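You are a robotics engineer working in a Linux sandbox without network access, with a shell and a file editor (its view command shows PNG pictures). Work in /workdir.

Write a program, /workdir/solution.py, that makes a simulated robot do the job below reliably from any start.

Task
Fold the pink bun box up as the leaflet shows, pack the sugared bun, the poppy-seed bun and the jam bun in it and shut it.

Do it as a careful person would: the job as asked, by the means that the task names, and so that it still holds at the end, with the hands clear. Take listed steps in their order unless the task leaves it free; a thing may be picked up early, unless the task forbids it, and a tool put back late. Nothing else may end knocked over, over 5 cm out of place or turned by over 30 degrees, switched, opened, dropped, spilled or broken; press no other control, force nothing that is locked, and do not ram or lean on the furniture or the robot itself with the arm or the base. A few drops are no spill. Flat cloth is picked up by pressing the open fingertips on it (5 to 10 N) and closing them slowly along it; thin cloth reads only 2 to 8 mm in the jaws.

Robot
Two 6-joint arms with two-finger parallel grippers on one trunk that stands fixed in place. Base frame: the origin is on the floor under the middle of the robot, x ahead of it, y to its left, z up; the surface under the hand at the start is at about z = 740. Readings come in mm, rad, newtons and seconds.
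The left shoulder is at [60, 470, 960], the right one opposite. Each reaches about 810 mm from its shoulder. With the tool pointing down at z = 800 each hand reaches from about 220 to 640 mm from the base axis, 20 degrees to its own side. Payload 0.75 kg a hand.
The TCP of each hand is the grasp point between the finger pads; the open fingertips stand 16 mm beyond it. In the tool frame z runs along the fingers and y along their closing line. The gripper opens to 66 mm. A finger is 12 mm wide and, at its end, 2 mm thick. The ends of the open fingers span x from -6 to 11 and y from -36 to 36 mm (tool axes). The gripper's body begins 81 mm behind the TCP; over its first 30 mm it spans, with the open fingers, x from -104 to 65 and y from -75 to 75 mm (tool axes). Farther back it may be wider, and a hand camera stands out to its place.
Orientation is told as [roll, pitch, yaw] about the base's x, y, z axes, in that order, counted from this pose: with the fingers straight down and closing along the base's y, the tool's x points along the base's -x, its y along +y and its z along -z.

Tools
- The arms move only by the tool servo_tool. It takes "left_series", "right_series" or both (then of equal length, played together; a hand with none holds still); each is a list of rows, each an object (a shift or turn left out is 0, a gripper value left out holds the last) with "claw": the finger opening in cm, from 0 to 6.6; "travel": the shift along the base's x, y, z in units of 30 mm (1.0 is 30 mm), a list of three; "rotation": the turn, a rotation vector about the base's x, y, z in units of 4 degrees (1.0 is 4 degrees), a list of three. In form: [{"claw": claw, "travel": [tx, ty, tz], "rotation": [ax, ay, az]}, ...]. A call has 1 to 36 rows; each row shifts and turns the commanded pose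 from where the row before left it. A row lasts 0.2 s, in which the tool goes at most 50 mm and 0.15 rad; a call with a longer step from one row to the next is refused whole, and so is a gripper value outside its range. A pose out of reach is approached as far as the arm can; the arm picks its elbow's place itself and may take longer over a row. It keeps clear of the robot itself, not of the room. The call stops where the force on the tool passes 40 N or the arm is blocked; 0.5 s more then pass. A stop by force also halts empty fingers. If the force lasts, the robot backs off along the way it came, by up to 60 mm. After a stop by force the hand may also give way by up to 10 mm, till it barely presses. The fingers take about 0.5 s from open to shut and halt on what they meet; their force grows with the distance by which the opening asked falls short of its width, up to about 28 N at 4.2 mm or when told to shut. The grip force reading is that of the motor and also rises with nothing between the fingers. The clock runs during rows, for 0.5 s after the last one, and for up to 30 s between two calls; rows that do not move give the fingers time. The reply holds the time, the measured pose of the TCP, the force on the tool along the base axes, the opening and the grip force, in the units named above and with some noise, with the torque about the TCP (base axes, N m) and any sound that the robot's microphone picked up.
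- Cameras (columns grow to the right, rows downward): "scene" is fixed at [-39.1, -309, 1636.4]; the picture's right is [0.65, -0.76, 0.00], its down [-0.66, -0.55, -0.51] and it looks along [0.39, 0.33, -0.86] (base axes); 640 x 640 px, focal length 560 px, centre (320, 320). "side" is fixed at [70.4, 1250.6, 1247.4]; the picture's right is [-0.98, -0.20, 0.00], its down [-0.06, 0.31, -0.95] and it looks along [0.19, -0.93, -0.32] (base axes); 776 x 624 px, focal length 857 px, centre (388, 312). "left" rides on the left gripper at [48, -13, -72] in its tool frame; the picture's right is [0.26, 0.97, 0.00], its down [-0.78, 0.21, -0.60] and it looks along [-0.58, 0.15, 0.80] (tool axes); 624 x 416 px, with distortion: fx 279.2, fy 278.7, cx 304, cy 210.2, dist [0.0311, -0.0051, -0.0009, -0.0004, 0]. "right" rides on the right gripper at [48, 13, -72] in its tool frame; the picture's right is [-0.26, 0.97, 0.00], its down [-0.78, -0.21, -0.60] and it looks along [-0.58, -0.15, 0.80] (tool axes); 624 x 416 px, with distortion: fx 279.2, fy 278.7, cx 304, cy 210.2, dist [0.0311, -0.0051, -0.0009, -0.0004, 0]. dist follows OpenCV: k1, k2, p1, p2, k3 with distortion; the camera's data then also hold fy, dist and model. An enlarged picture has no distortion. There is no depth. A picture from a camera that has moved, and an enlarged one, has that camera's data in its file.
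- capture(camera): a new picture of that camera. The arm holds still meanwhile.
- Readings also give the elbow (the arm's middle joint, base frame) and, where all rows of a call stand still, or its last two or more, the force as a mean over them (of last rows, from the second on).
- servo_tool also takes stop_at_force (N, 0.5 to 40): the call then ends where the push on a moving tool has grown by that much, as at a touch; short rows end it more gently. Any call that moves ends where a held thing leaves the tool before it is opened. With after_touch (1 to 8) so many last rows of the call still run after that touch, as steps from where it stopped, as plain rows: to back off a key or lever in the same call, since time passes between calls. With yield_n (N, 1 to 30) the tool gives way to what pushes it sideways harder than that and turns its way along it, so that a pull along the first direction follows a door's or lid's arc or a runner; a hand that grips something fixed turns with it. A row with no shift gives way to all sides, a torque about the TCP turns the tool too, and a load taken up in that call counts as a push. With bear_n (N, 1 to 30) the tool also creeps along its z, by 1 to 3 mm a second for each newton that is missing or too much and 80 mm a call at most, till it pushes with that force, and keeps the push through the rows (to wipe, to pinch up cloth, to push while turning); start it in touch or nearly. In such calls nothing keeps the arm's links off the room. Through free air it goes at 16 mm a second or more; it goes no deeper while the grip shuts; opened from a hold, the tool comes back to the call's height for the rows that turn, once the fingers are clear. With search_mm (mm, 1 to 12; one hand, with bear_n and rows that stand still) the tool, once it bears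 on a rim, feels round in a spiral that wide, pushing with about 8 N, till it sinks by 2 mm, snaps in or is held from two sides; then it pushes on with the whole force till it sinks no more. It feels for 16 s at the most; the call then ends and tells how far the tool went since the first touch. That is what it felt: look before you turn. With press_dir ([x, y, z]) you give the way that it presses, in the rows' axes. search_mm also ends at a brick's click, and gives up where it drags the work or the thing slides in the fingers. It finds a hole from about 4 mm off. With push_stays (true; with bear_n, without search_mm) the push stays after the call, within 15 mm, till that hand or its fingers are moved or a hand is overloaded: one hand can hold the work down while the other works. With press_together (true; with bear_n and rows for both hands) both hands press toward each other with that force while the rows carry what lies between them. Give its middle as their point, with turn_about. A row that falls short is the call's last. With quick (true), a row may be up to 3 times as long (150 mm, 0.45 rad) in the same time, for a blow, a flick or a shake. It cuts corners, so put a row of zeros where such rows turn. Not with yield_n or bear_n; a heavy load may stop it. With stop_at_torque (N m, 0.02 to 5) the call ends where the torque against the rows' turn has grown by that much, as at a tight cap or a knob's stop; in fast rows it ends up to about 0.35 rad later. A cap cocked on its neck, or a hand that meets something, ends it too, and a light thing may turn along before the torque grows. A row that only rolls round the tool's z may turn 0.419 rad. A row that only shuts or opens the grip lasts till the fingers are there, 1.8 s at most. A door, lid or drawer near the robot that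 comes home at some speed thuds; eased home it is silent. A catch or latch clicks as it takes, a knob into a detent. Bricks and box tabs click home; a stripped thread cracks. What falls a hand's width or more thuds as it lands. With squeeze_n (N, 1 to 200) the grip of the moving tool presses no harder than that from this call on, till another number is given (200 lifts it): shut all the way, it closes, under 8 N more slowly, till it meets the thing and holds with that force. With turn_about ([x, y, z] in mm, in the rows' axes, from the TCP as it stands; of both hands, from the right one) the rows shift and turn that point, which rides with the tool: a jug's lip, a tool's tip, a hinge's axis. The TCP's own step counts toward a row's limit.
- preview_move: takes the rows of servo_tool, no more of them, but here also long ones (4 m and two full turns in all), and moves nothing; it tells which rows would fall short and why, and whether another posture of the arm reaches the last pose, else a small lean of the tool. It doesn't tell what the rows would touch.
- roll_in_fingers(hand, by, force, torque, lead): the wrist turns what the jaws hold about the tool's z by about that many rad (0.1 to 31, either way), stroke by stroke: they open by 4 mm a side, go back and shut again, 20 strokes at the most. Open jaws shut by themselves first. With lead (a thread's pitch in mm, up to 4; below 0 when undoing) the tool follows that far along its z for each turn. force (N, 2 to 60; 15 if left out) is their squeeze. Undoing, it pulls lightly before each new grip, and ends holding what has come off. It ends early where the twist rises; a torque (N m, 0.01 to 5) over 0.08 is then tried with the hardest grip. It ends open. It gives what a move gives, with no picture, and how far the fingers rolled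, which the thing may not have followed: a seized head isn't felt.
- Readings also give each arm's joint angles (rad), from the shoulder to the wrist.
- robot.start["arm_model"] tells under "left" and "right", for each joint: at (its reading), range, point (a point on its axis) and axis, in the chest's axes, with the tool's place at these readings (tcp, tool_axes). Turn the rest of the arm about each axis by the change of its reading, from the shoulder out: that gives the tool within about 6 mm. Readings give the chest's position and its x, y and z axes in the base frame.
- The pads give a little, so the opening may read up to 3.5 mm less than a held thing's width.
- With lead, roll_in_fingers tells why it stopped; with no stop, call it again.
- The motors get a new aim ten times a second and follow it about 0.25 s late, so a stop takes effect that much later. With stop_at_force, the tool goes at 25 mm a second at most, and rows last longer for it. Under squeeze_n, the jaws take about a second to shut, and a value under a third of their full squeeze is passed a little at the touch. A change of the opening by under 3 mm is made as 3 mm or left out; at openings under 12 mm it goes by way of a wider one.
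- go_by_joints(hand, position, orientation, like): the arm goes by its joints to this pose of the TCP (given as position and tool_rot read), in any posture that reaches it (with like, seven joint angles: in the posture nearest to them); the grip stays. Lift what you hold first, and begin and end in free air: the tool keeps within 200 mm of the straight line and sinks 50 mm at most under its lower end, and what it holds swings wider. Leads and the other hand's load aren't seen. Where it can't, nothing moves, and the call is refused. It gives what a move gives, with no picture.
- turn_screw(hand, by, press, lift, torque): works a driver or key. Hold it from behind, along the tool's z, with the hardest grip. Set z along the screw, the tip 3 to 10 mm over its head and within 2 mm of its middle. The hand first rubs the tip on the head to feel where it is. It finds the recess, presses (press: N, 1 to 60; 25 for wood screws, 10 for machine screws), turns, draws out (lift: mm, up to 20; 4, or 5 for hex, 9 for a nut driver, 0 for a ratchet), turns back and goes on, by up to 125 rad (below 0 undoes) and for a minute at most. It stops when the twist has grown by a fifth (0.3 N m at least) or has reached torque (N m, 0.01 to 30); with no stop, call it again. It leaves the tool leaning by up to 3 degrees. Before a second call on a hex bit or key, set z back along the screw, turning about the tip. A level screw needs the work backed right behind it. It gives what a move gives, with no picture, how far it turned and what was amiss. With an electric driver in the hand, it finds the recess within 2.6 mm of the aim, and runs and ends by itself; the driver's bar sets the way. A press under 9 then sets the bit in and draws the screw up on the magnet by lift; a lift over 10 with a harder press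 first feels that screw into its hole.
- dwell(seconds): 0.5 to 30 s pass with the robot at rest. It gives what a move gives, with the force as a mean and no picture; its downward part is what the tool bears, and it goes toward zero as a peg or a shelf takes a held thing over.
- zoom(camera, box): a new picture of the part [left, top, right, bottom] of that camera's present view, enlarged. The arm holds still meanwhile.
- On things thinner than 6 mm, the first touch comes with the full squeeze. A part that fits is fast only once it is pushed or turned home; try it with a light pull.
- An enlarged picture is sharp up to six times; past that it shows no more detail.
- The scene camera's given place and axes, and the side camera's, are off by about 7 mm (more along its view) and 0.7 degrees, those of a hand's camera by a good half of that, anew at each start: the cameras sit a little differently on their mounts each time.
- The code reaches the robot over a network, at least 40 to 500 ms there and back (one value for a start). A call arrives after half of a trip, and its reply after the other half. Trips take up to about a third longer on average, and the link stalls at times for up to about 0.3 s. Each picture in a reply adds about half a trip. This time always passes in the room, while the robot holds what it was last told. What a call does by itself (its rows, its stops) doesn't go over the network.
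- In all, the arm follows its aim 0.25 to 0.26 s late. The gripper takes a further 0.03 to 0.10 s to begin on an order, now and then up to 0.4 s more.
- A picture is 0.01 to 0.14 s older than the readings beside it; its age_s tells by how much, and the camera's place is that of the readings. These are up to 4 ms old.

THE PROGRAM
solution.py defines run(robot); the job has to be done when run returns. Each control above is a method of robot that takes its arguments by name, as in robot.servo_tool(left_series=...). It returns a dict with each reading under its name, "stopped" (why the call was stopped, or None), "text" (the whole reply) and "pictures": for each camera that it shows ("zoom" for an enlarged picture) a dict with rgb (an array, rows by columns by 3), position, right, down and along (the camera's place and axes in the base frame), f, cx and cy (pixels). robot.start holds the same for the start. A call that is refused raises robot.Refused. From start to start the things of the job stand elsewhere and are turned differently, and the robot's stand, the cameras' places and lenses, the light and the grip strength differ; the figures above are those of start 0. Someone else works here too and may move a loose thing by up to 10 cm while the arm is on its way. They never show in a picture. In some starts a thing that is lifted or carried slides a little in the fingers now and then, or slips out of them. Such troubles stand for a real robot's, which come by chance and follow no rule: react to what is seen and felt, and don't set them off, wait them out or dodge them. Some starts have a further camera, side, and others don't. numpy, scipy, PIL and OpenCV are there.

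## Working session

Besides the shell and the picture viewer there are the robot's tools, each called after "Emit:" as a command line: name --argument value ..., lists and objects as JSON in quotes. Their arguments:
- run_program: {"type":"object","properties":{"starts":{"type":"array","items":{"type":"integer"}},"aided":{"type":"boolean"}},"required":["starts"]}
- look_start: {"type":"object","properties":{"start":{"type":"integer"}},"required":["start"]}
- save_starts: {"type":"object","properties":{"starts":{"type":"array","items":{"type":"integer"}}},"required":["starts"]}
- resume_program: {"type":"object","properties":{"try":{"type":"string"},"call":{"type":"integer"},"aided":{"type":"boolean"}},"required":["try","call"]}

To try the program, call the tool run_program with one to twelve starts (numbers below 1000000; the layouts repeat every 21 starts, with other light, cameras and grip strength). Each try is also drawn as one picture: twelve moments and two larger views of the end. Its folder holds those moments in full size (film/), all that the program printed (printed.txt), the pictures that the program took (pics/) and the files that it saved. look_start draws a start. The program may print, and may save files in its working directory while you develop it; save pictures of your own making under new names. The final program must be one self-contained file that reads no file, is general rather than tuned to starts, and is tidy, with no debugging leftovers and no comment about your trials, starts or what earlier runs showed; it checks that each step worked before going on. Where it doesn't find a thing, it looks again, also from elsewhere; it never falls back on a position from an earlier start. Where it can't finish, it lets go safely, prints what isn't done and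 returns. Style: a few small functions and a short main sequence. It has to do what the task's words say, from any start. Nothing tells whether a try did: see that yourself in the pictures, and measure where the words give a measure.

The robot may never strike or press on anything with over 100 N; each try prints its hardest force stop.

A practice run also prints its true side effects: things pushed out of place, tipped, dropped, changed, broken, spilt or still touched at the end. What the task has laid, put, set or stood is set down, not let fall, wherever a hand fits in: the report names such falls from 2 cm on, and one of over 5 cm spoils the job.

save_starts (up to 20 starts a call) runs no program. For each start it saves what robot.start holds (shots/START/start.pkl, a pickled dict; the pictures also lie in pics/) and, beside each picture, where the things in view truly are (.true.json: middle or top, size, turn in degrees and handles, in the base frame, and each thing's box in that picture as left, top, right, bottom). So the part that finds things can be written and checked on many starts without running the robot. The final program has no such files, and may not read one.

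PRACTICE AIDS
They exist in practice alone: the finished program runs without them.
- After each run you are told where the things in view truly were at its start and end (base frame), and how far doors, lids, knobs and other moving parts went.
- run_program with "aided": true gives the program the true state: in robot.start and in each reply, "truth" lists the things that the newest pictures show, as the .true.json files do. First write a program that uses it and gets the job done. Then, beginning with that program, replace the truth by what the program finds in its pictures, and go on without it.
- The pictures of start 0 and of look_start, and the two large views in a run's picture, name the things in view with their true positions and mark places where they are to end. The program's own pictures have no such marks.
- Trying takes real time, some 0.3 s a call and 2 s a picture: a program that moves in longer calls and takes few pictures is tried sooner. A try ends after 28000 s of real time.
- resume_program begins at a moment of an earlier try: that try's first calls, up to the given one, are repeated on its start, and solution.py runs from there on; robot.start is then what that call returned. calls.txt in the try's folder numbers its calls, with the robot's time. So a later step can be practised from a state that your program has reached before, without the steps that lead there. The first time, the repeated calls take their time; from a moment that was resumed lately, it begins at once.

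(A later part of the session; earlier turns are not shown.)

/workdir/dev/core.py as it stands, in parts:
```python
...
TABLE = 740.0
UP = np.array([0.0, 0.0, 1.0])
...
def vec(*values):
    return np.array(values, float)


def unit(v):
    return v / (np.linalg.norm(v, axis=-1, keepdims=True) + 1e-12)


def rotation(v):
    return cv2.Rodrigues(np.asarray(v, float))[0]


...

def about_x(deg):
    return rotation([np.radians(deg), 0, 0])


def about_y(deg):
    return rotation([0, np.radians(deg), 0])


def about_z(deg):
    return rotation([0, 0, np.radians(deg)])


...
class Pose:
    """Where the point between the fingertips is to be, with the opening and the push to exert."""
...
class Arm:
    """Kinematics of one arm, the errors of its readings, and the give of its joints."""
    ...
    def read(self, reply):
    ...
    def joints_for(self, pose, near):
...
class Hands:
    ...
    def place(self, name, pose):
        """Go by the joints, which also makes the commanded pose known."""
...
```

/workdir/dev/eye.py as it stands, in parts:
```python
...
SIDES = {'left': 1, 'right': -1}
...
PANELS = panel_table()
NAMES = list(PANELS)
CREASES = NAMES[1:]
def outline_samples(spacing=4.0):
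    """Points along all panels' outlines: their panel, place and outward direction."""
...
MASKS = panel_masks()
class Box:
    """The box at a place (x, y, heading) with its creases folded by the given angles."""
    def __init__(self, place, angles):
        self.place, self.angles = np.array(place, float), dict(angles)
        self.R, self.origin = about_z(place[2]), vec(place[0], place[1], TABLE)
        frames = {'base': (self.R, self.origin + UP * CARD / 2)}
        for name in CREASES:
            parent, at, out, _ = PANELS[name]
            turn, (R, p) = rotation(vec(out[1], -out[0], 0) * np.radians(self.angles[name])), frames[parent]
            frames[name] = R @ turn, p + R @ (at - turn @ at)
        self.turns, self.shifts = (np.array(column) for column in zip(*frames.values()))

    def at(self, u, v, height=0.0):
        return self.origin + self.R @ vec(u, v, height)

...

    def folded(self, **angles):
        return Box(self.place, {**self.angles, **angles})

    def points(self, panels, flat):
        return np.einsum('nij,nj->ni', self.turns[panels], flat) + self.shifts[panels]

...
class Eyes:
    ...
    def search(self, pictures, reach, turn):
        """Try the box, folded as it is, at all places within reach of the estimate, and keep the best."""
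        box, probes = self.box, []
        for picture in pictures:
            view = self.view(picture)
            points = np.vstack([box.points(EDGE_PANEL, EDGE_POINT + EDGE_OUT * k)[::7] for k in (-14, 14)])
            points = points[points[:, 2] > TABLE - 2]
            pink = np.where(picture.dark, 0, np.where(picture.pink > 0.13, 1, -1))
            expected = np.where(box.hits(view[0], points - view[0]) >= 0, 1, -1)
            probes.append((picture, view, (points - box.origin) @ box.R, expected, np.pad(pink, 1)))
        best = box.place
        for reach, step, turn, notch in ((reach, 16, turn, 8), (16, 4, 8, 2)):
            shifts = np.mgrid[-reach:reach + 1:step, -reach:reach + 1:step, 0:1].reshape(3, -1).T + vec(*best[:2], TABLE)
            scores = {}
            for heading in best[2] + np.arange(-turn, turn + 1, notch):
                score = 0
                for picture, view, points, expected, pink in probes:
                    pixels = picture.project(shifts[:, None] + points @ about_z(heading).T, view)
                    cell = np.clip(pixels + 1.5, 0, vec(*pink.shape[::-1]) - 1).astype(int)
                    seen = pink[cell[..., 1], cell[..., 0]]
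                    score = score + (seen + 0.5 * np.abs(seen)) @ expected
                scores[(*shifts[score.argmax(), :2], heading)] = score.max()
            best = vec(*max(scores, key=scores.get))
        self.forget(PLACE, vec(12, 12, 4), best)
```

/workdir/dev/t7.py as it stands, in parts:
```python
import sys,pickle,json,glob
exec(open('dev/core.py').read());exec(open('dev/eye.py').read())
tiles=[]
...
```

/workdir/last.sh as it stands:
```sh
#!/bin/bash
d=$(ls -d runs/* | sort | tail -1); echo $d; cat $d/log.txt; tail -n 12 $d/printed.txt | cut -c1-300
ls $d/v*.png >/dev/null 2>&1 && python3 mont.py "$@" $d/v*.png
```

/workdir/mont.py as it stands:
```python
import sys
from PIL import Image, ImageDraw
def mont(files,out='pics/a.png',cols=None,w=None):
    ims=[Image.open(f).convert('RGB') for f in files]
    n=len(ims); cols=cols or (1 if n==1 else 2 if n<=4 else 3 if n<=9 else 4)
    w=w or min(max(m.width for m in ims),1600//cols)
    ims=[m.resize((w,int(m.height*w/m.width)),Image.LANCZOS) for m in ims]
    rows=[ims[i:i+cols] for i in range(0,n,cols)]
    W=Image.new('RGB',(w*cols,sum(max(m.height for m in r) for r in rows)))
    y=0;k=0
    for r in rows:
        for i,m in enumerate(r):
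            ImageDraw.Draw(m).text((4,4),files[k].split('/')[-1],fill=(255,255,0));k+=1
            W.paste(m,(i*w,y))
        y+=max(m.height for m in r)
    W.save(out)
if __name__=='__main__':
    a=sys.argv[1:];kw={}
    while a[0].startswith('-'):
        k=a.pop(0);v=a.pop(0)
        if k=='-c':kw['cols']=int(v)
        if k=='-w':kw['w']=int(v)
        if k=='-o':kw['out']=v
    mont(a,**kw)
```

```bash
cd /workdir && ./last.sh -c 3
```

```text
runs/017_start14
box [320.6  95.8   8.3] [319.0, 96.0, 741.0] 8 t0 
press t=46 l tip[-1.6 51.6  1.5] off[-1.6  1.6 -0.3] F[-0.5  2.   9.5] w65.4 | [319.0, 96.0, 741.0] 8 t0 
dragged t=49 l tip[61.8 47.7  1.1] off[-9.5 -6.7 -0.7] F[-1.7 -3.1  7.4] w66.0 | [373.0, 99.0, 741.0] 3 t0 
True [377.6 102.4   3. ] [374.0, 100.0, 741.0] 3 t0 
hold t=62 r tip[ 19.5 -72.4   4.2] off[-0.5 -0.4 -0.4] F[-1.5 -1.8 14.6] w60.0 | [375.0, 101.0, 741.0] 3 t0 
push t=67 l tip[ 78.3 119.4   0.3] off[-0.7  0.6 -0.9] F[-2.4  8.   1. ] w66.0 | [375.0, 101.0, 741.0] 3 t0 
a35 t=69 l tip[ 78.9 111.3  27.2] off[-0.1  1.2 -1.7] F[-2.4  7.4  2. ] w66.0 | [375.0, 101.0, 741.0] 3 t0 lbe=33
a70 t=71 l tip[80.3 91.5 44.8] off[ 1.3  4.4 -1.7] F[0.4 4.1 5.1] w66.0 | [376.0, 101.0, 741.0] 2 t0 lbe=64
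to70 t=75 l tip[78.2 82.9  9.4] off[-0.8 -1.6 -0.6] F[-1.3  1.8 -1.4] w66.0 | [376.0, 101.0, 741.0] 2 t0 lbe=71
  rel 0 t=77 l tip[ 80.5 124.    8.1] off[ 1.5  0.4 -1.9] F[ 0.   0.3 -1.3] w66.0 | [376.0, 101.0, 741.0] 2 t0 lbe=34
to70 t=79 l tip[78.2 83.2  9.3] off[-0.8 -1.2 -0.7] F[ 0.1  1.4 -0.8] w66.0 | [376.0, 101.0, 741.0] 2 t0 lbe=70
  rel 20 t=101 l tip[ 80.6 125.5   9.2] off[ 1.6  1.8 -0.8] F[ 0.5 -0.4 -1.5] w66.0 | [376.0, 101.0, 741.0] 2 t0 lbe=40
to90 t=104 l tip[78.7 70.6  8.3] off[-0.3 -0.9 -1.7] F[ 2.4 -1.4 -0.1] w66.0 | [376.0, 101.0, 741.0] 2 t0 lbe=87
  rel 0 t=106 l tip[ 79.3 124.2   8.3] off[ 0.3  0.5 -1.7] F[-0.8  0.3 -0.1] w66.0 | [376.0, 101.0, 741.0] 2 t0 lbe=44
to90 t=109 l tip[78.7 70.4  7.9] off[-0.3 -1.1 -2.1] F[-0.4  1.6  0. ] w66.0 | [376.0, 101.0, 741.0] 2 t0 lbe=88
  rel 0 t=111 l tip[ 79.6 122.9   7.6] off[ 0.6 -0.8 -2.4] F[-1.7  0.4 -0.1] w66.0 | [376.0, 101.0, 741.0] 2 t0 lbe=46
to110 t=114 l tip[79.5 69.5  6.7] off[ 0.5  1.3 -3.3] F[ 4.3 -0.6  0.2] w66.0 | [377.0, 101.0, 741.0] 2 t0 lbe=93
  rel 0 t=116 l tip[ 78.  123.9   8.1] off[-1.   0.2 -1.9] F[0.  0.3 0.2] w66.0 | [377.0, 101.0, 741.0] 2 t0 lbe=48
to130 t=119 l tip[79.7 66.4  6.7] off[ 0.7  2.5 -3.3] F[-0.3  2.7  1.6] w66.0 | [377.0, 101.0, 741.0] 2 t0 lbe=115
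  rel 0 t=121 l tip[ 78.3 122.5   6.3] off[-0.7 -1.2 -3.7] F[-1.2  1.8 -1.9] w66.0 | [377.0, 101.0, 741.0] 2 t0 lbe=56
to150 t=124 l tip[80.7 56.4  6.4] off[ 1.7  0.5 -3.6] F[ 3.7 -1.7 -1. ] w66.0 | [377.0, 100.0, 741.0] 2 t0 lbe=156
  rel 0 t=126 l tip[ 78.6 123.8   6.8] off[-0.4  0.1 -3.2] F[-2.2  1.7 -1.2] w66.0 | [377.0, 100.0, 741.0] 2 t0 lbe=79
to150 t=130 l tip[78.8 56.   8. ] off[-0.2  0.1 -2. ] F[-3.7  4.6  0.5] w66.0 | [377.0, 100.0, 741.0] 2 t0 lbe=152
  rel 20 t=152 l tip[ 78.4 124.1   6.6] off[-0.6  0.4 -3.4] F[-1.4  0.4 -0.9] w66.0 | [377.0, 100.0, 741.0] 2 t0 lbe=88
to165 t=157 l tip[77.5 35.6  7.1] off[-1.5 -2.3 -2.9] F[-0.2  0.5 -0.8] w66.0 | [377.0, 100.0, 741.0] 2 t0 lbe=170
  rel 0 t=159 l tip[ 78.7 121.7   5.3] off[-0.3 -2.  -4.7] F[-1.2 -1.1 -1.2] w66.0 | [377.0, 100.0, 741.0] 2 t0 lbe=95
  wait t=180 l tip[ 79.2 121.7   6.4] off[ 0.2 -2.  -3.6] F[ 0.5 -0.6 -0.8] w66.0 | [377.0, 100.0, 741.0] 2 t0 lbe=95
```

```bash
cd /workdir
cat > dev/geo.py <<'E'
"""Offline clearance tool."""
from scipy.spatial import ConvexHull
def hand_parts(w, side):
    P = {}
    for s, n in ((1, 'f+'), (-1, 'f-')):
        pts = []
        for d, x0, x1, y0, y1 in ((0, -4.9, 4.9, 0, 2.3), (50, -23, 15, 4.9, 24), (66, -34, 24, 6.5, 26.5)):
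            pts += [(x, s * (w / 2 + y), -d) for x in (x0, x1) for y in (y0, y1)]
        P[n] = pts
        P['c' + n[1]] = [(x, s * (w / 2 + y), -d) for x in (-32, 22) for y in (7, 27) for d in (66, 87)]
    B = lambda x, y, d: [(a, b, -c) for a in x for b in y for c in d]
    P['rail'] = B((-32, 22), (-78, 78), (86, 115)); P['cam'] = B((33, 57), (-13 * side - 13, -13 * side + 13), (82, 107))
    P['motor'] = B((-50, 8), (-24, 24), (100, 150)); P['brk'] = B((-80, -45), (-15, 15), (120, 150))
    P['d405'] = [(x, y, -d) for x, d in ((-116, 108), (-80, 128), (-96, 156), (-135, 138)) for y in (-26, 26)]
    P['wrist'] = B((-48, 20), (-32, 32), (150, 240))
    return {k: np.array(v, float) for k, v in P.items()}
def surface(pts, n=5):
    h = ConvexHull(pts); out = []
    for t in pts[h.simplices]:
        out += [(t[0] * i + t[1] * j + t[2] * (n - i - j)) / n for i in range(n + 1) for j in range(n + 1 - i)]
    return np.array(out)
_g = np.mgrid[-290:290:3, -290:290:3].reshape(2, -1).T
_fine = outline_samples(1.5)
CLOUD_PANEL = np.concatenate([np.full(MASKS[i][_g[:, 1] + 300, _g[:, 0] + 300].sum(), i) for i in range(len(PANELS))] + [_fine[0]])
CLOUD = np.vstack([np.c_[_g, _g[:, 0] * 0][MASKS[i][_g[:, 1] + 300, _g[:, 0] + 300]] for i in range(len(PANELS))] + [_fine[1]]).astype(float)
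def short(k): return ''.join(w[0] for w in k.split()) if ' ' in k else k
def gaps(pose, box, side=1, limit=6, other=None, skip=()):
    out = {}; C = (box.points(CLOUD_PANEL, CLOUD) - pose.tip) @ pose.R
    if other is not None: O = (np.vstack([surface(p) for p in hand_parts(other.claw, -side).values()]) @ other.R.T + other.tip - pose.tip) @ pose.R
    for n, pts in hand_parts(pose.claw, side).items():
        eq = ConvexHull(pts).equations; d = (C @ eq[:, :3].T + eq[:, 3]).max(1) - 0.9
        for i in np.unique(CLOUD_PANEL[d < limit]): out[f'{n}/{short(NAMES[i])}'] = d[CLOUD_PANEL == i].min()
        W = pts @ pose.R.T + pose.tip
        if W[:, 2].min() - TABLE < limit: out[n + '/table'] = W[:, 2].min() - TABLE
        S = surface(pts) @ pose.R.T + pose.tip; g = np.maximum(S[:, 0] - 152, S[:, 2] - 882).min()
        if g < limit + 10: out[n + '/STAND'] = g
        if other is not None:
            g = (O @ eq[:, :3].T + eq[:, 3]).max(1).min()
            if g < limit + 20: out[n + '/HAND'] = g
    return {k: round(float(v)) for k, v in out.items() if not any(k.startswith(s) for s in skip)}
def draw(items, out='pics/a.png', views=((200, 25), (270, 5)), size=330, k=0.75):
    cols = []
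    for box, poses in items:
        col = []
        for az, el in views:
            f = -vec(cosd(az) * cosd(el), sind(az) * cosd(el), sind(el)); r = unit(np.cross(f, UP)); dn = np.cross(f, r)
            c = box.at(0, 0, 70) * .5 + poses[0][0].tip * .5 + UP * 20; polys = []
            for i, (_, _, _, o) in enumerate(PANELS.values()): polys.append((box.points(np.full(len(o), i), np.c_[o, o[:, 0] * 0]), (230, 150, 170)))
            for pose, side in poses:
                for pts in hand_parts(pose.claw, side).values():
                    W = pts @ pose.R.T + pose.tip
                    polys += [(W[t], (110, 110, 120)) for t in ConvexHull(pts).simplices]
            im = np.full((size, size, 3), 255, np.uint8); Z = np.full((size, size), 1e9); yy, xx = np.mgrid[:size, :size]
            for P, colr in polys:
                q = np.c_[(P - c) @ r * k + size / 2, (P - c) @ dn * k + size / 2]; z = (P - c) @ f
                m = cv2.fillPoly(np.zeros((size, size), np.uint8), [np.round(q).astype(np.int32)], 1) > 0
                co = np.linalg.lstsq(np.c_[q, np.ones(len(q))], z, rcond=None)[0]; zz = np.clip(co[0] * xx + co[1] * yy + co[2], z.min(), z.max()); m &= zz < Z
                nrm = np.linalg.svd(P - P.mean(0))[2][2]; Z[m] = zz[m]; im[m] = np.array(colr) * (.55 + .45 * abs(nrm @ unit(vec(.3, .5, .8))))
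            col.append(im)
        cols.append(np.vstack(col))
    cv2.imwrite(out, np.hstack(cols)[..., ::-1])
class Fake:
    start = {}
def arms():
    import pickle; st = pickle.load(open('shots/14/start.pkl', 'rb')); return {n: Arm(n, st) for n in SIDES}
def reach(arm, poses):
    q = vec(0, 0, 1.5, 0, 1.5, 0); out = []
    for p in poses:
        try: q = arm.joints_for(p, q); out.append(np.degrees(q).round().astype(int)[2:].tolist())
        except Trouble as e: out.append('far' if 'reach' in str(e) else 'joint')
    return out
E
python3 - <<'E'
s=open('dev/core.py').read()
s=s.replace('''def about_x(deg):
    return rotation([np.radians(deg), 0, 0])


def about_y(deg):
    return rotation([0, np.radians(deg), 0])


def about_z(deg):
    return rotation([0, 0, np.radians(deg)])
''','''def about(axis, degrees):
    return rotation(axis * np.radians(degrees))


def sind(degrees):
    return np.sin(np.radians(degrees))


def cosd(degrees):
    return np.cos(np.radians(degrees))


def between(a, b, degrees):
    """The direction that lies so many degrees from a toward b, the two being square to each other."""
    return a * cosd(degrees) + b * sind(degrees)


def aim(fingers, closing):
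    """The tool's axes for fingers that point one way and close along another."""
    z = unit(fingers)
    y = unit(closing - z * (closing @ z))
    return np.array([np.cross(y, z), y, z]).T
''')
open('dev/core.py','w').write(s)
s=open('dev/eye.py').read()
s=s.replace("about_z(place[2])","about(UP, place[2])").replace("about_z(heading)","about(UP, heading)")
s=s.replace("        frames = {'base'","        self.u, self.v = self.R[:, 0], self.R[:, 1]\n        frames = {'base'")
s=s.replace("    def folded(self, **angles):","    def folded(self, angles):")
open('dev/eye.py','w').write(s)
E
cat > dev/d1.py <<'E'
for f in ('core','eye','geo'): exec(open(f'dev/{f}.py').read())
A=arms();flat=dict.fromkeys(CREASES,0)
def fork(b,th,r,v,psi,off,roll,w):
    d=between(b.u,UP,th);n=between(UP,-b.u,th)
    back=between(between(b.v,d,psi),n,off)
    R=aim(-back,between(UP,-b.u,roll))
    if R[:,0]@d>0: R=R@np.diag([-1,-1,1])
    y=R[:,1]*np.sign(R[:,1]@n)
    return Pose(b.at(53.5,v,.9)+d*r-n*0.9+y*w/2,R,w)
items=[]
for y0 in (60,220):
  b0=Box((350,y0,0),{**flat,'front':88})
  hold=Pose(b0.at(3,-88,4),aim(between(-UP,b0.v,28),-b0.u),45)
  P=[]
  for th,ear,a in ((0,12,(36,160,0,33,0,66)),(3,28,(42,104,0,33,0,66)),(15,25,(45,92,5,26,12,66)),(35,15,(48,92,15,14,35,66)),(55,5,(48,92,25,3,55,50)),(60,0,(48,92,25,0,60,2)),(90,0,(48,92,25,0,90,2)),(120,0,(50,92,27,0,120,2)),(135,0,(52,92,30,0,135,2)),(145,0,(52,92,32,0,145,2))):
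    b=b0.folded({'back':th,'left back ear':ear});p=fork(b,th,*a);P.append(p)
    if y0==60:
        print(th,gaps(p,b,1,other=hold if th<=60 else None),'| hold',gaps(hold,b,-1,skip=('f+/b','f-/b','f+/t','f-/t')) if th<=60 else '')
        if th in (3,35,60,135): items.append((b,[(p,1)]+[(hold,-1)]*(th<=60)))
  print(reach(A['left'],P),reach(A['right'],[hold]))
draw(items,views=((200,25),(100,15)),size=380)
E
python3 dev/d1.py
```

```text
0 {'f+/table': -2} | hold {}
3 {'f+/back': 0, 'f+/lbe': 0, 'f+/table': 0} | hold {}
15 {'f+/back': -4, 'f+/lw': 6, 'f+/lbe': -4} | hold {}
35 {'f+/back': -2, 'f+/lid': 2, 'f+/lw': -4, 'f+/lbe': -2, 'c+/lw': 3} | hold {}
55 {'f+/back': 0, 'f+/lid': 0, 'f+/lw': 1, 'f+/lbe': 0, 'c+/lw': 3, 'rail/lw': 3} | hold {}
60 {'f+/back': 0, 'f+/lid': 1, 'f+/lw': 1, 'f+/lbe': 1, 'f-/back': 0, 'f-/lid': 1, 'f-/lw': 1, 'f-/lbe': 1, 'rail/lw': 3} | hold {}
90 {'f+/back': 0, 'f+/lid': 1, 'f+/lw': 1, 'f+/lbe': 1, 'f-/back': 0, 'f-/lid': 1, 'f-/lw': 1, 'f-/lbe': 1, 'rail/lw': 3} | hold 
120 {'f+/back': 0, 'f+/lid': 1, 'f+/lw': 1, 'f+/lbe': 1, 'f-/back': 0, 'f-/lid': 1, 'f-/lw': 1, 'f-/lbe': 1, 'rail/lw': 1, 'motor/lw': 5} | hold 
135 {'f+/back': 0, 'f+/lid': 1, 'f+/lw': 1, 'f+/lbe': 1, 'f-/back': 0, 'f-/lid': 1, 'f-/lw': 1, 'f-/lbe': 1, 'rail/lw': -1, 'rail/lfe': 6, 'rail/lt': 4, 'rail/li': 1, 'rail/table': -1, 'motor/lw': 3} | hold 
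145 {'f+/back': 0, 'f+/lid': 1, 'f+/lw': 1, 'f+/lbe': 1, 'f-/back': 0, 'f-/lid': 1, 'f-/lw': 1, 'f-/lbe': 1, 'f-/lfe': -2, 'c-/lfe': -6, 'rail/lw': -3, 'rail/lfe': 2, 'rail/lo': 2, 'rail/lt': -1, 'rail/li': -5, 'rail/table': -18, 'cam/li': 3, 'motor/lw': 1} | hold 
[[108, 82, 56, -54], [104, 88, 51, -50], [106, 95, 56, -69], [106, 92, 66, -95], [102, 82, 69, -108], [97, 80, 70, -111], [115, 97, 59, -152], 'joint', 'joint', 'joint'] [[94, 40, 29, -73]]
[[109, 64, 67, -58], [111, 72, 62, -57], [112, 77, 67, -75], [110, 73, 76, -99], [107, 64, 79, -114], [102, 64, 81, -117], [120, 75, 69, -156], 'joint', 'joint', 'joint'] [[42, 18, 49, -39]]
```

View /workdir/pics/a.png

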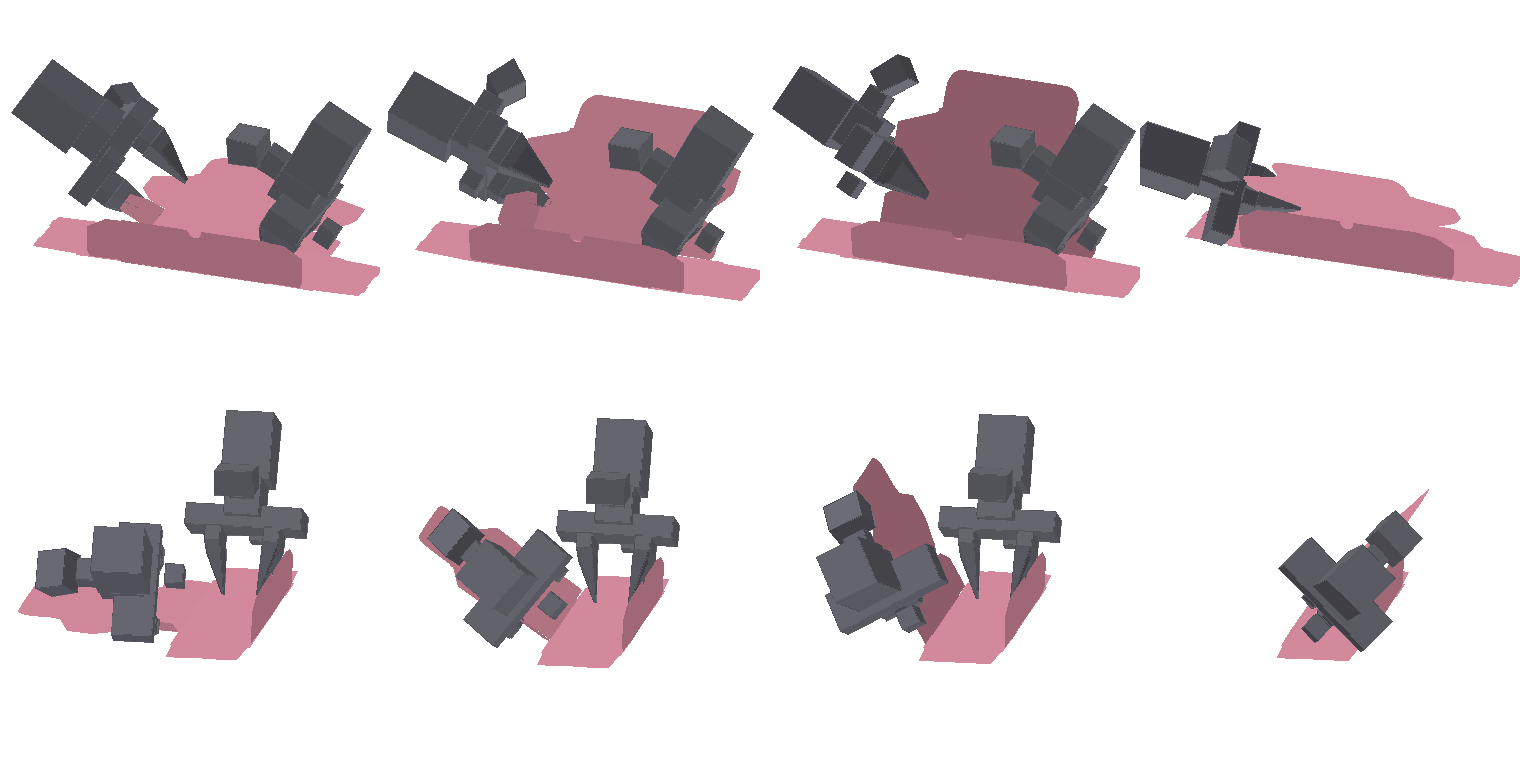

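```bash
cd /workdir; ls; ls dev runs; cat mk.sh last.sh; cat dev/core.py
```

```text
__pycache__
dev
last.sh
mk.sh
mont.py
pics
runs
shots
solution.py
start0
dev:
cal.pkl
core.py
d1.py
dbg.py
e1.py
e10.py
e2.py
e3.py
e4.py
e5.py
e6.py
e7.py
e8.py
e9.py
eye.py
geo.py
kin0.py
lib0.py
t1.py
t2.py
t3.py
t4.py
t5.py
t6.py
t7.py
vis0.py
x0.py

runs:
002_start0
003_start0
004_start14
005_start14
006_start14
007_start13
007_start14
007_start7
008_start0
009_start14
010_start14
011_start14
012_start14
013_start14
014_start14
015_start14
016_start14
017_start14
#!/bin/bash
cat dev/core.py dev/eye.py dev/dbg.py "$@" > solution.py && python3 -m py_compile solution.py
#!/bin/bash
d=$(ls -d runs/* | sort | tail -1); echo $d; cat $d/log.txt; tail -n 12 $d/printed.txt | cut -c1-300
ls $d/v*.png >/dev/null 2>&1 && python3 mont.py "$@" $d/v*.png
import cv2
import numpy as np
from scipy.ndimage import map_coordinates
from scipy.optimize import least_squares
from scipy.spatial.transform import Rotation

# Lengths are in mm, forces in N; angles are in degrees except for joints and rotation vectors.

TABLE = 740.0
UP = np.array([0.0, 0.0, 1.0])
DOWNWARD = np.diag([-1.0, 1.0, -1.0])


class Trouble(Exception):
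    """A step cannot be done or did not work."""


def vec(*values):
    return np.array(values, float)


def unit(v):
    return v / (np.linalg.norm(v, axis=-1, keepdims=True) + 1e-12)


def rotation(v):
    return cv2.Rodrigues(np.asarray(v, float))[0]


def rotvec(R):
    return Rotation.from_matrix(R).as_rotvec()


def about(axis, degrees):
    return rotation(axis * np.radians(degrees))


def sind(degrees):
    return np.sin(np.radians(degrees))


def cosd(degrees):
    return np.cos(np.radians(degrees))


def between(a, b, degrees):
    """The direction that lies so many degrees from a toward b, the two being square to each other."""
    return a * cosd(degrees) + b * sind(degrees)


def aim(fingers, closing):
    """The tool's axes for fingers that point one way and close along another."""
    z = unit(fingers)
    y = unit(closing - z * (closing @ z))
    return np.array([np.cross(y, z), y, z]).T


# ---------------------------------------------------------------- arms

LINKS = np.array([[0, 0, 0], [59.55, 0, 299.7], [0, 0, 200], [0, 0, 100], [0, 0, 104.7], [0, 0, 95]])
JOINT_LOW = vec(-3.0, -1.78, 0.1, -3.0, -1.8, -3.0)
JOINT_HIGH = vec(3.0, 1.2, 3.05, 3.0, 2.15, 3.0)
STIFFNESS = vec(65, 280, 250, 50, 75, 25)
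TIP_X, TIP_Z = 3.8, 15.0


class Pose:
    """Where the point between the fingertips is to be, with the opening and the push to exert."""

    def __init__(self, tip, R, claw=None, push=(0, 0, 0)):
        self.tip, self.R, self.claw, self.push = np.array(tip, float), R, claw, np.array(push, float)

    def moved(self, shift=(0, 0, 0), claw=None, push=(0, 0, 0)):
        return Pose(self.tip + shift, self.R, self.claw if claw is None else claw, push)

    def toward(self, other, part):
        R = rotation(rotvec(other.R @ self.R.T) * part) @ self.R
        return Pose(self.tip + (other.tip - self.tip) * part, R, self.claw + (other.claw - self.claw) * part,
                    self.push + (other.push - self.push) * part)


class Arm:
    """Kinematics of one arm, the errors of its readings, and the give of its joints."""

    def __init__(self, name, reply):
        self.name, self.side = name, 1 if name == 'left' else -1
        self.shoulder = vec(60, 470 * self.side, 960.2)
        self.axes = np.array([[0, 0, -1], [0, 1, 0], [0, 1, 0], [0, 0, -1], [0, 1, 0], [0, 0, -1]], float)
        self.axes[:, 2] *= self.side
        self.error = np.zeros((3, 6))
        self.bias = np.zeros(6)
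        self.read(reply)
        self.aim = self.forward(self.q + self.sag(self.q))[:2]
        self.goal = self.pose()

    def read(self, reply):
        R = Rotation.from_euler('xyz', reply[self.name + '_tool_rot']).as_matrix() @ DOWNWARD
        self.reading = np.array(reply[self.name + '_position']), R
        joints = np.delete(reply[self.name + '_joint angles'], 2)
        p, Q, J = self.forward(joints)[:3]
        miss = np.r_[(self.reading[0] - p) / 1000, rotvec(R @ Q.T) * 0.1]
        J = J * vec(1, 1, 1, 0.1, 0.1, 0.1)[:, None]
        self.q = joints + np.linalg.solve(J.T @ J + 0.01 * np.eye(6), J.T @ miss)
        self.width = reply[self.name + '_width']
        self.force = np.array(reply.get(self.name + '_mean force', reply[self.name + '_wrist_force']))

    def forward(self, q):
        p, R, points, axes = self.shoulder, np.eye(3), [], []
        for axis, angle, link in zip(self.axes, q, LINKS):
            points.append(p)
            axes.append(R @ axis)
            R = R @ rotation(axis * angle)
            p = p + R @ link
        points, axes = np.array(points), np.array(axes)
        return p, R, np.vstack([np.cross(axes, p - points).T / 1000, axes.T]), points

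    def inverse(self, p, R, near):
        wrist = p - R[:, 2] * (LINKS[4, 2] + LINKS[5, 2]) - self.shoulder
        far, upper, fore = np.linalg.norm(wrist), np.linalg.norm(LINKS[1]), LINKS[2, 2] + LINKS[3, 2]
        if not 100 < far < upper + fore - 1:
            raise Trouble(f'a pose is out of the {self.name} arm\'s reach')
        heading, slope = np.arctan2(wrist[1], wrist[0]), np.arctan2(np.hypot(*wrist[:2]), wrist[2])
        lift = slope - np.arccos((upper ** 2 + far ** 2 - fore ** 2) / (2 * upper * far))
        lift -= np.arctan2(LINKS[1, 0], LINKS[1, 2])
        dip = slope + np.arccos((fore ** 2 + far ** 2 - upper ** 2) / (2 * fore * far))
        M = (rotation([0, 0, heading]) @ rotation([0, dip, 0])).T @ R
        a, b, c = np.arctan2(M[1, 2], M[0, 2]), np.arccos(np.clip(M[2, 2], -1, 1)), np.arctan2(M[2, 1], -M[2, 0])
        options = np.array([[heading, lift, dip - lift, a, b, c], [heading, lift, dip - lift, a + np.pi, -b, c + np.pi]])
        options[:, [0, 3, 5]] *= -self.side
        options = near + (options - near + np.pi) % (2 * np.pi) - np.pi
        return options[np.argmin(np.abs(options - near).sum(1))]

    def weight(self, q):
        """Torque of the links' weight about each joint, in N m."""
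        p, R, J, points = self.forward(q)
        centres = [(points[1] + points[2]) / 2, (points[2] + points[4]) / 2, points[4] * 0.45 + p * 0.55 - R[:, 0] * 12]
        torque = np.zeros(6)
        for centre, newtons, last in zip(centres, (7.8, 7.8, 8.8), (2, 3, 6)):
            torque[:last] += (np.cross(centre - points, -UP) * J[3:].T).sum(1)[:last] * newtons / 1000
        return torque

    def sag(self, q):
        return self.bias - self.weight(q) * vec(0, 2.1, 3.0, 8, 10, 0) / 1000

    def friction(self, q):
        return (vec(3.5, 3.5, 3.5, 3, 2.5, 5) + np.abs(self.weight(q)) * vec(0, 1.25, 1.6, 0, 0, 0)) / 1000

    def correction(self, q, error=None):
        """Shift and turn from the tool's pose as read to its true one."""
        error = self.error if error is None else error
        p, _, J, _ = self.forward(q)
        twist = J @ error[0] + np.r_[error[1, 3:] + np.cross(error[1, :3], p - self.shoulder) / 1000, error[1, :3]]
        return twist[:3], rotation(twist[3:] / 1000)

    def pose(self):
        shift, turn = self.correction(self.q)
        R = turn @ self.reading[1]
        return Pose(self.reading[0] + shift + R @ vec(TIP_X, 0, TIP_Z), R, self.width)

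    def joints_for(self, pose, near):
        tcp = pose.tip - pose.R @ vec(TIP_X, 0, TIP_Z)
        q = near
        for _ in range(2):
            shift, turn = self.correction(q)
            q = self.inverse(tcp - shift, turn.T @ pose.R, near)
        if (q < JOINT_LOW).any() or (q > JOINT_HIGH).any():
            raise Trouble(f'a pose is beyond the {self.name} arm\'s joints')
        return q

    def rows(self, poses):
        """Servo rows through the poses, led ahead by what friction, weight and the push take away."""
        rows, q, lead = [], self.q, np.zeros(6)
        for pose in poses + [poses[-1], None]:
            if pose is None:
                pose, lead = poses[-1], lead * 0
            ahead = self.joints_for(pose, q)
            lead = np.where(np.abs(ahead - q) > 4e-4, np.sign(ahead - q), lead)
            q = ahead
            load = self.forward(q)[2][:3].T @ pose.push / STIFFNESS
            p, R = self.forward(q + lead * self.friction(q) + self.sag(q) + load)[:2]
            rows.append((p, R, pose.claw))
        self.goal, self.goal_q = poses[-1], q
        return rows


class Hands:
    """Moves both arms along paths of poses."""

    def __init__(self, robot):
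        self.robot = robot
        self.arms = {name: Arm(name, robot.start) for name in ('left', 'right')}
        self.heard = ''

    def take(self, reply):
        for arm in self.arms.values():
            arm.read(reply)
        self.heard += ' '.join(line for line in reply['text'].lower().split('\n') if 'click' in line)
        return reply

    def place(self, name, pose):
        """Go by the joints, which also makes the commanded pose known."""
        arm = self.arms[name]
        q = arm.joints_for(pose, vec(0, 0, 1.5, 0, 1.5, 0))
        p, R = arm.forward(q + arm.sag(q))[:2]
        angles = Rotation.from_matrix(R @ DOWNWARD).as_euler('xyz')
        self.take(self.robot.go_by_joints(hand=name, position=p.tolist(), orientation=angles.tolist(),
                                          like=np.insert(q, 2, 0).tolist()))
        arm.aim, arm.goal = (p, R), pose.moved(claw=arm.goal.claw)

    def sample(self, paths, step, turn):
        """Cut paths with equally many poses into steps that both hands take together."""
        last = {name: self.arms[name].goal for name in paths}
        steps = {name: [] for name in paths}
        for i in range(max(map(len, paths.values()))):
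            ahead = {name: path[min(i, len(path) - 1)] for name, path in paths.items()}
            count = 1
            for name, pose in ahead.items():
                pose = ahead[name] = pose.moved(claw=last[name].claw if pose.claw is None else None, push=pose.push)
                count = max(count, np.linalg.norm(pose.tip - last[name].tip) / step,
                            np.degrees(np.linalg.norm(rotvec(pose.R @ last[name].R.T))) / turn,
                            abs(pose.claw - last[name].claw) / 22, np.linalg.norm(pose.push - last[name].push) / 5)
            count = int(np.ceil(count - 1e-6))
            for name, pose in ahead.items():
                steps[name] += [last[name].toward(pose, (k + 1) / count) for k in range(count)]
            last = ahead
        return steps

    def move(self, paths, step=25, turn=6, **options):
        """Follow the paths, given by hand as a pose or a list of poses. Tells why it was stopped, if it was."""
        paths = {name: path if isinstance(path, list) else [path] for name, path in paths.items()}
        aims = {name: self.arms[name].rows(poses) for name, poses in self.sample(paths, step, turn).items()}
        series = {name + '_series': [] for name in aims}
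        for row in zip(*aims.values()):
            shifts = [(p - self.arms[name].aim[0], rotvec(R @ self.arms[name].aim[1].T))
                      for name, (p, R, _) in zip(aims, row)]
            parts = int(max(max(np.linalg.norm(d) / 49, np.linalg.norm(w) / 0.147) for d, w in shifts)) + 1
            for name, (p, R, claw), (d, w) in zip(aims, row, shifts):
                series[name + '_series'] += [{'travel': (d / 30 / parts).tolist(), 'claw': float(np.clip(claw / 10, 0, 6.6)),
                                              'rotation': (np.degrees(w) / 4 / parts).tolist()}] * parts
                self.arms[name].aim = p, R
        for i in range(0, len(next(iter(series.values()))), 36):
            reply = self.take(self.robot.servo_tool(**{key: rows[i:i + 36] for key, rows in series.items()}, **options))
            if 'out of reach' in reply['text']:
                raise Trouble('an arm cannot go where it has to')
            if reply['stopped']:
                for name in aims:
                    arm = self.arms[name]
                    arm.aim, arm.goal = arm.forward(arm.q + arm.sag(arm.q))[:2], arm.pose().moved(claw=arm.goal.claw)
                return reply['stopped']
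        return None

    def settle(self, paths, within=1.0, **options):
        """Move through free air, then creep up on the last poses until the readings agree."""
        stopped = self.move(paths, **options)
        for _ in range(4):
            off = {name: self.arms[name].goal for name in paths
                   if np.linalg.norm(self.arms[name].pose().tip - self.arms[name].goal.tip) > within}
            if stopped or not off:
                break
            for name in off:
                arm = self.arms[name]
                arm.bias += np.clip(arm.goal_q - arm.q, -0.01, 0.01) * 0.35
            stopped = self.move(off)
        return stopped
```

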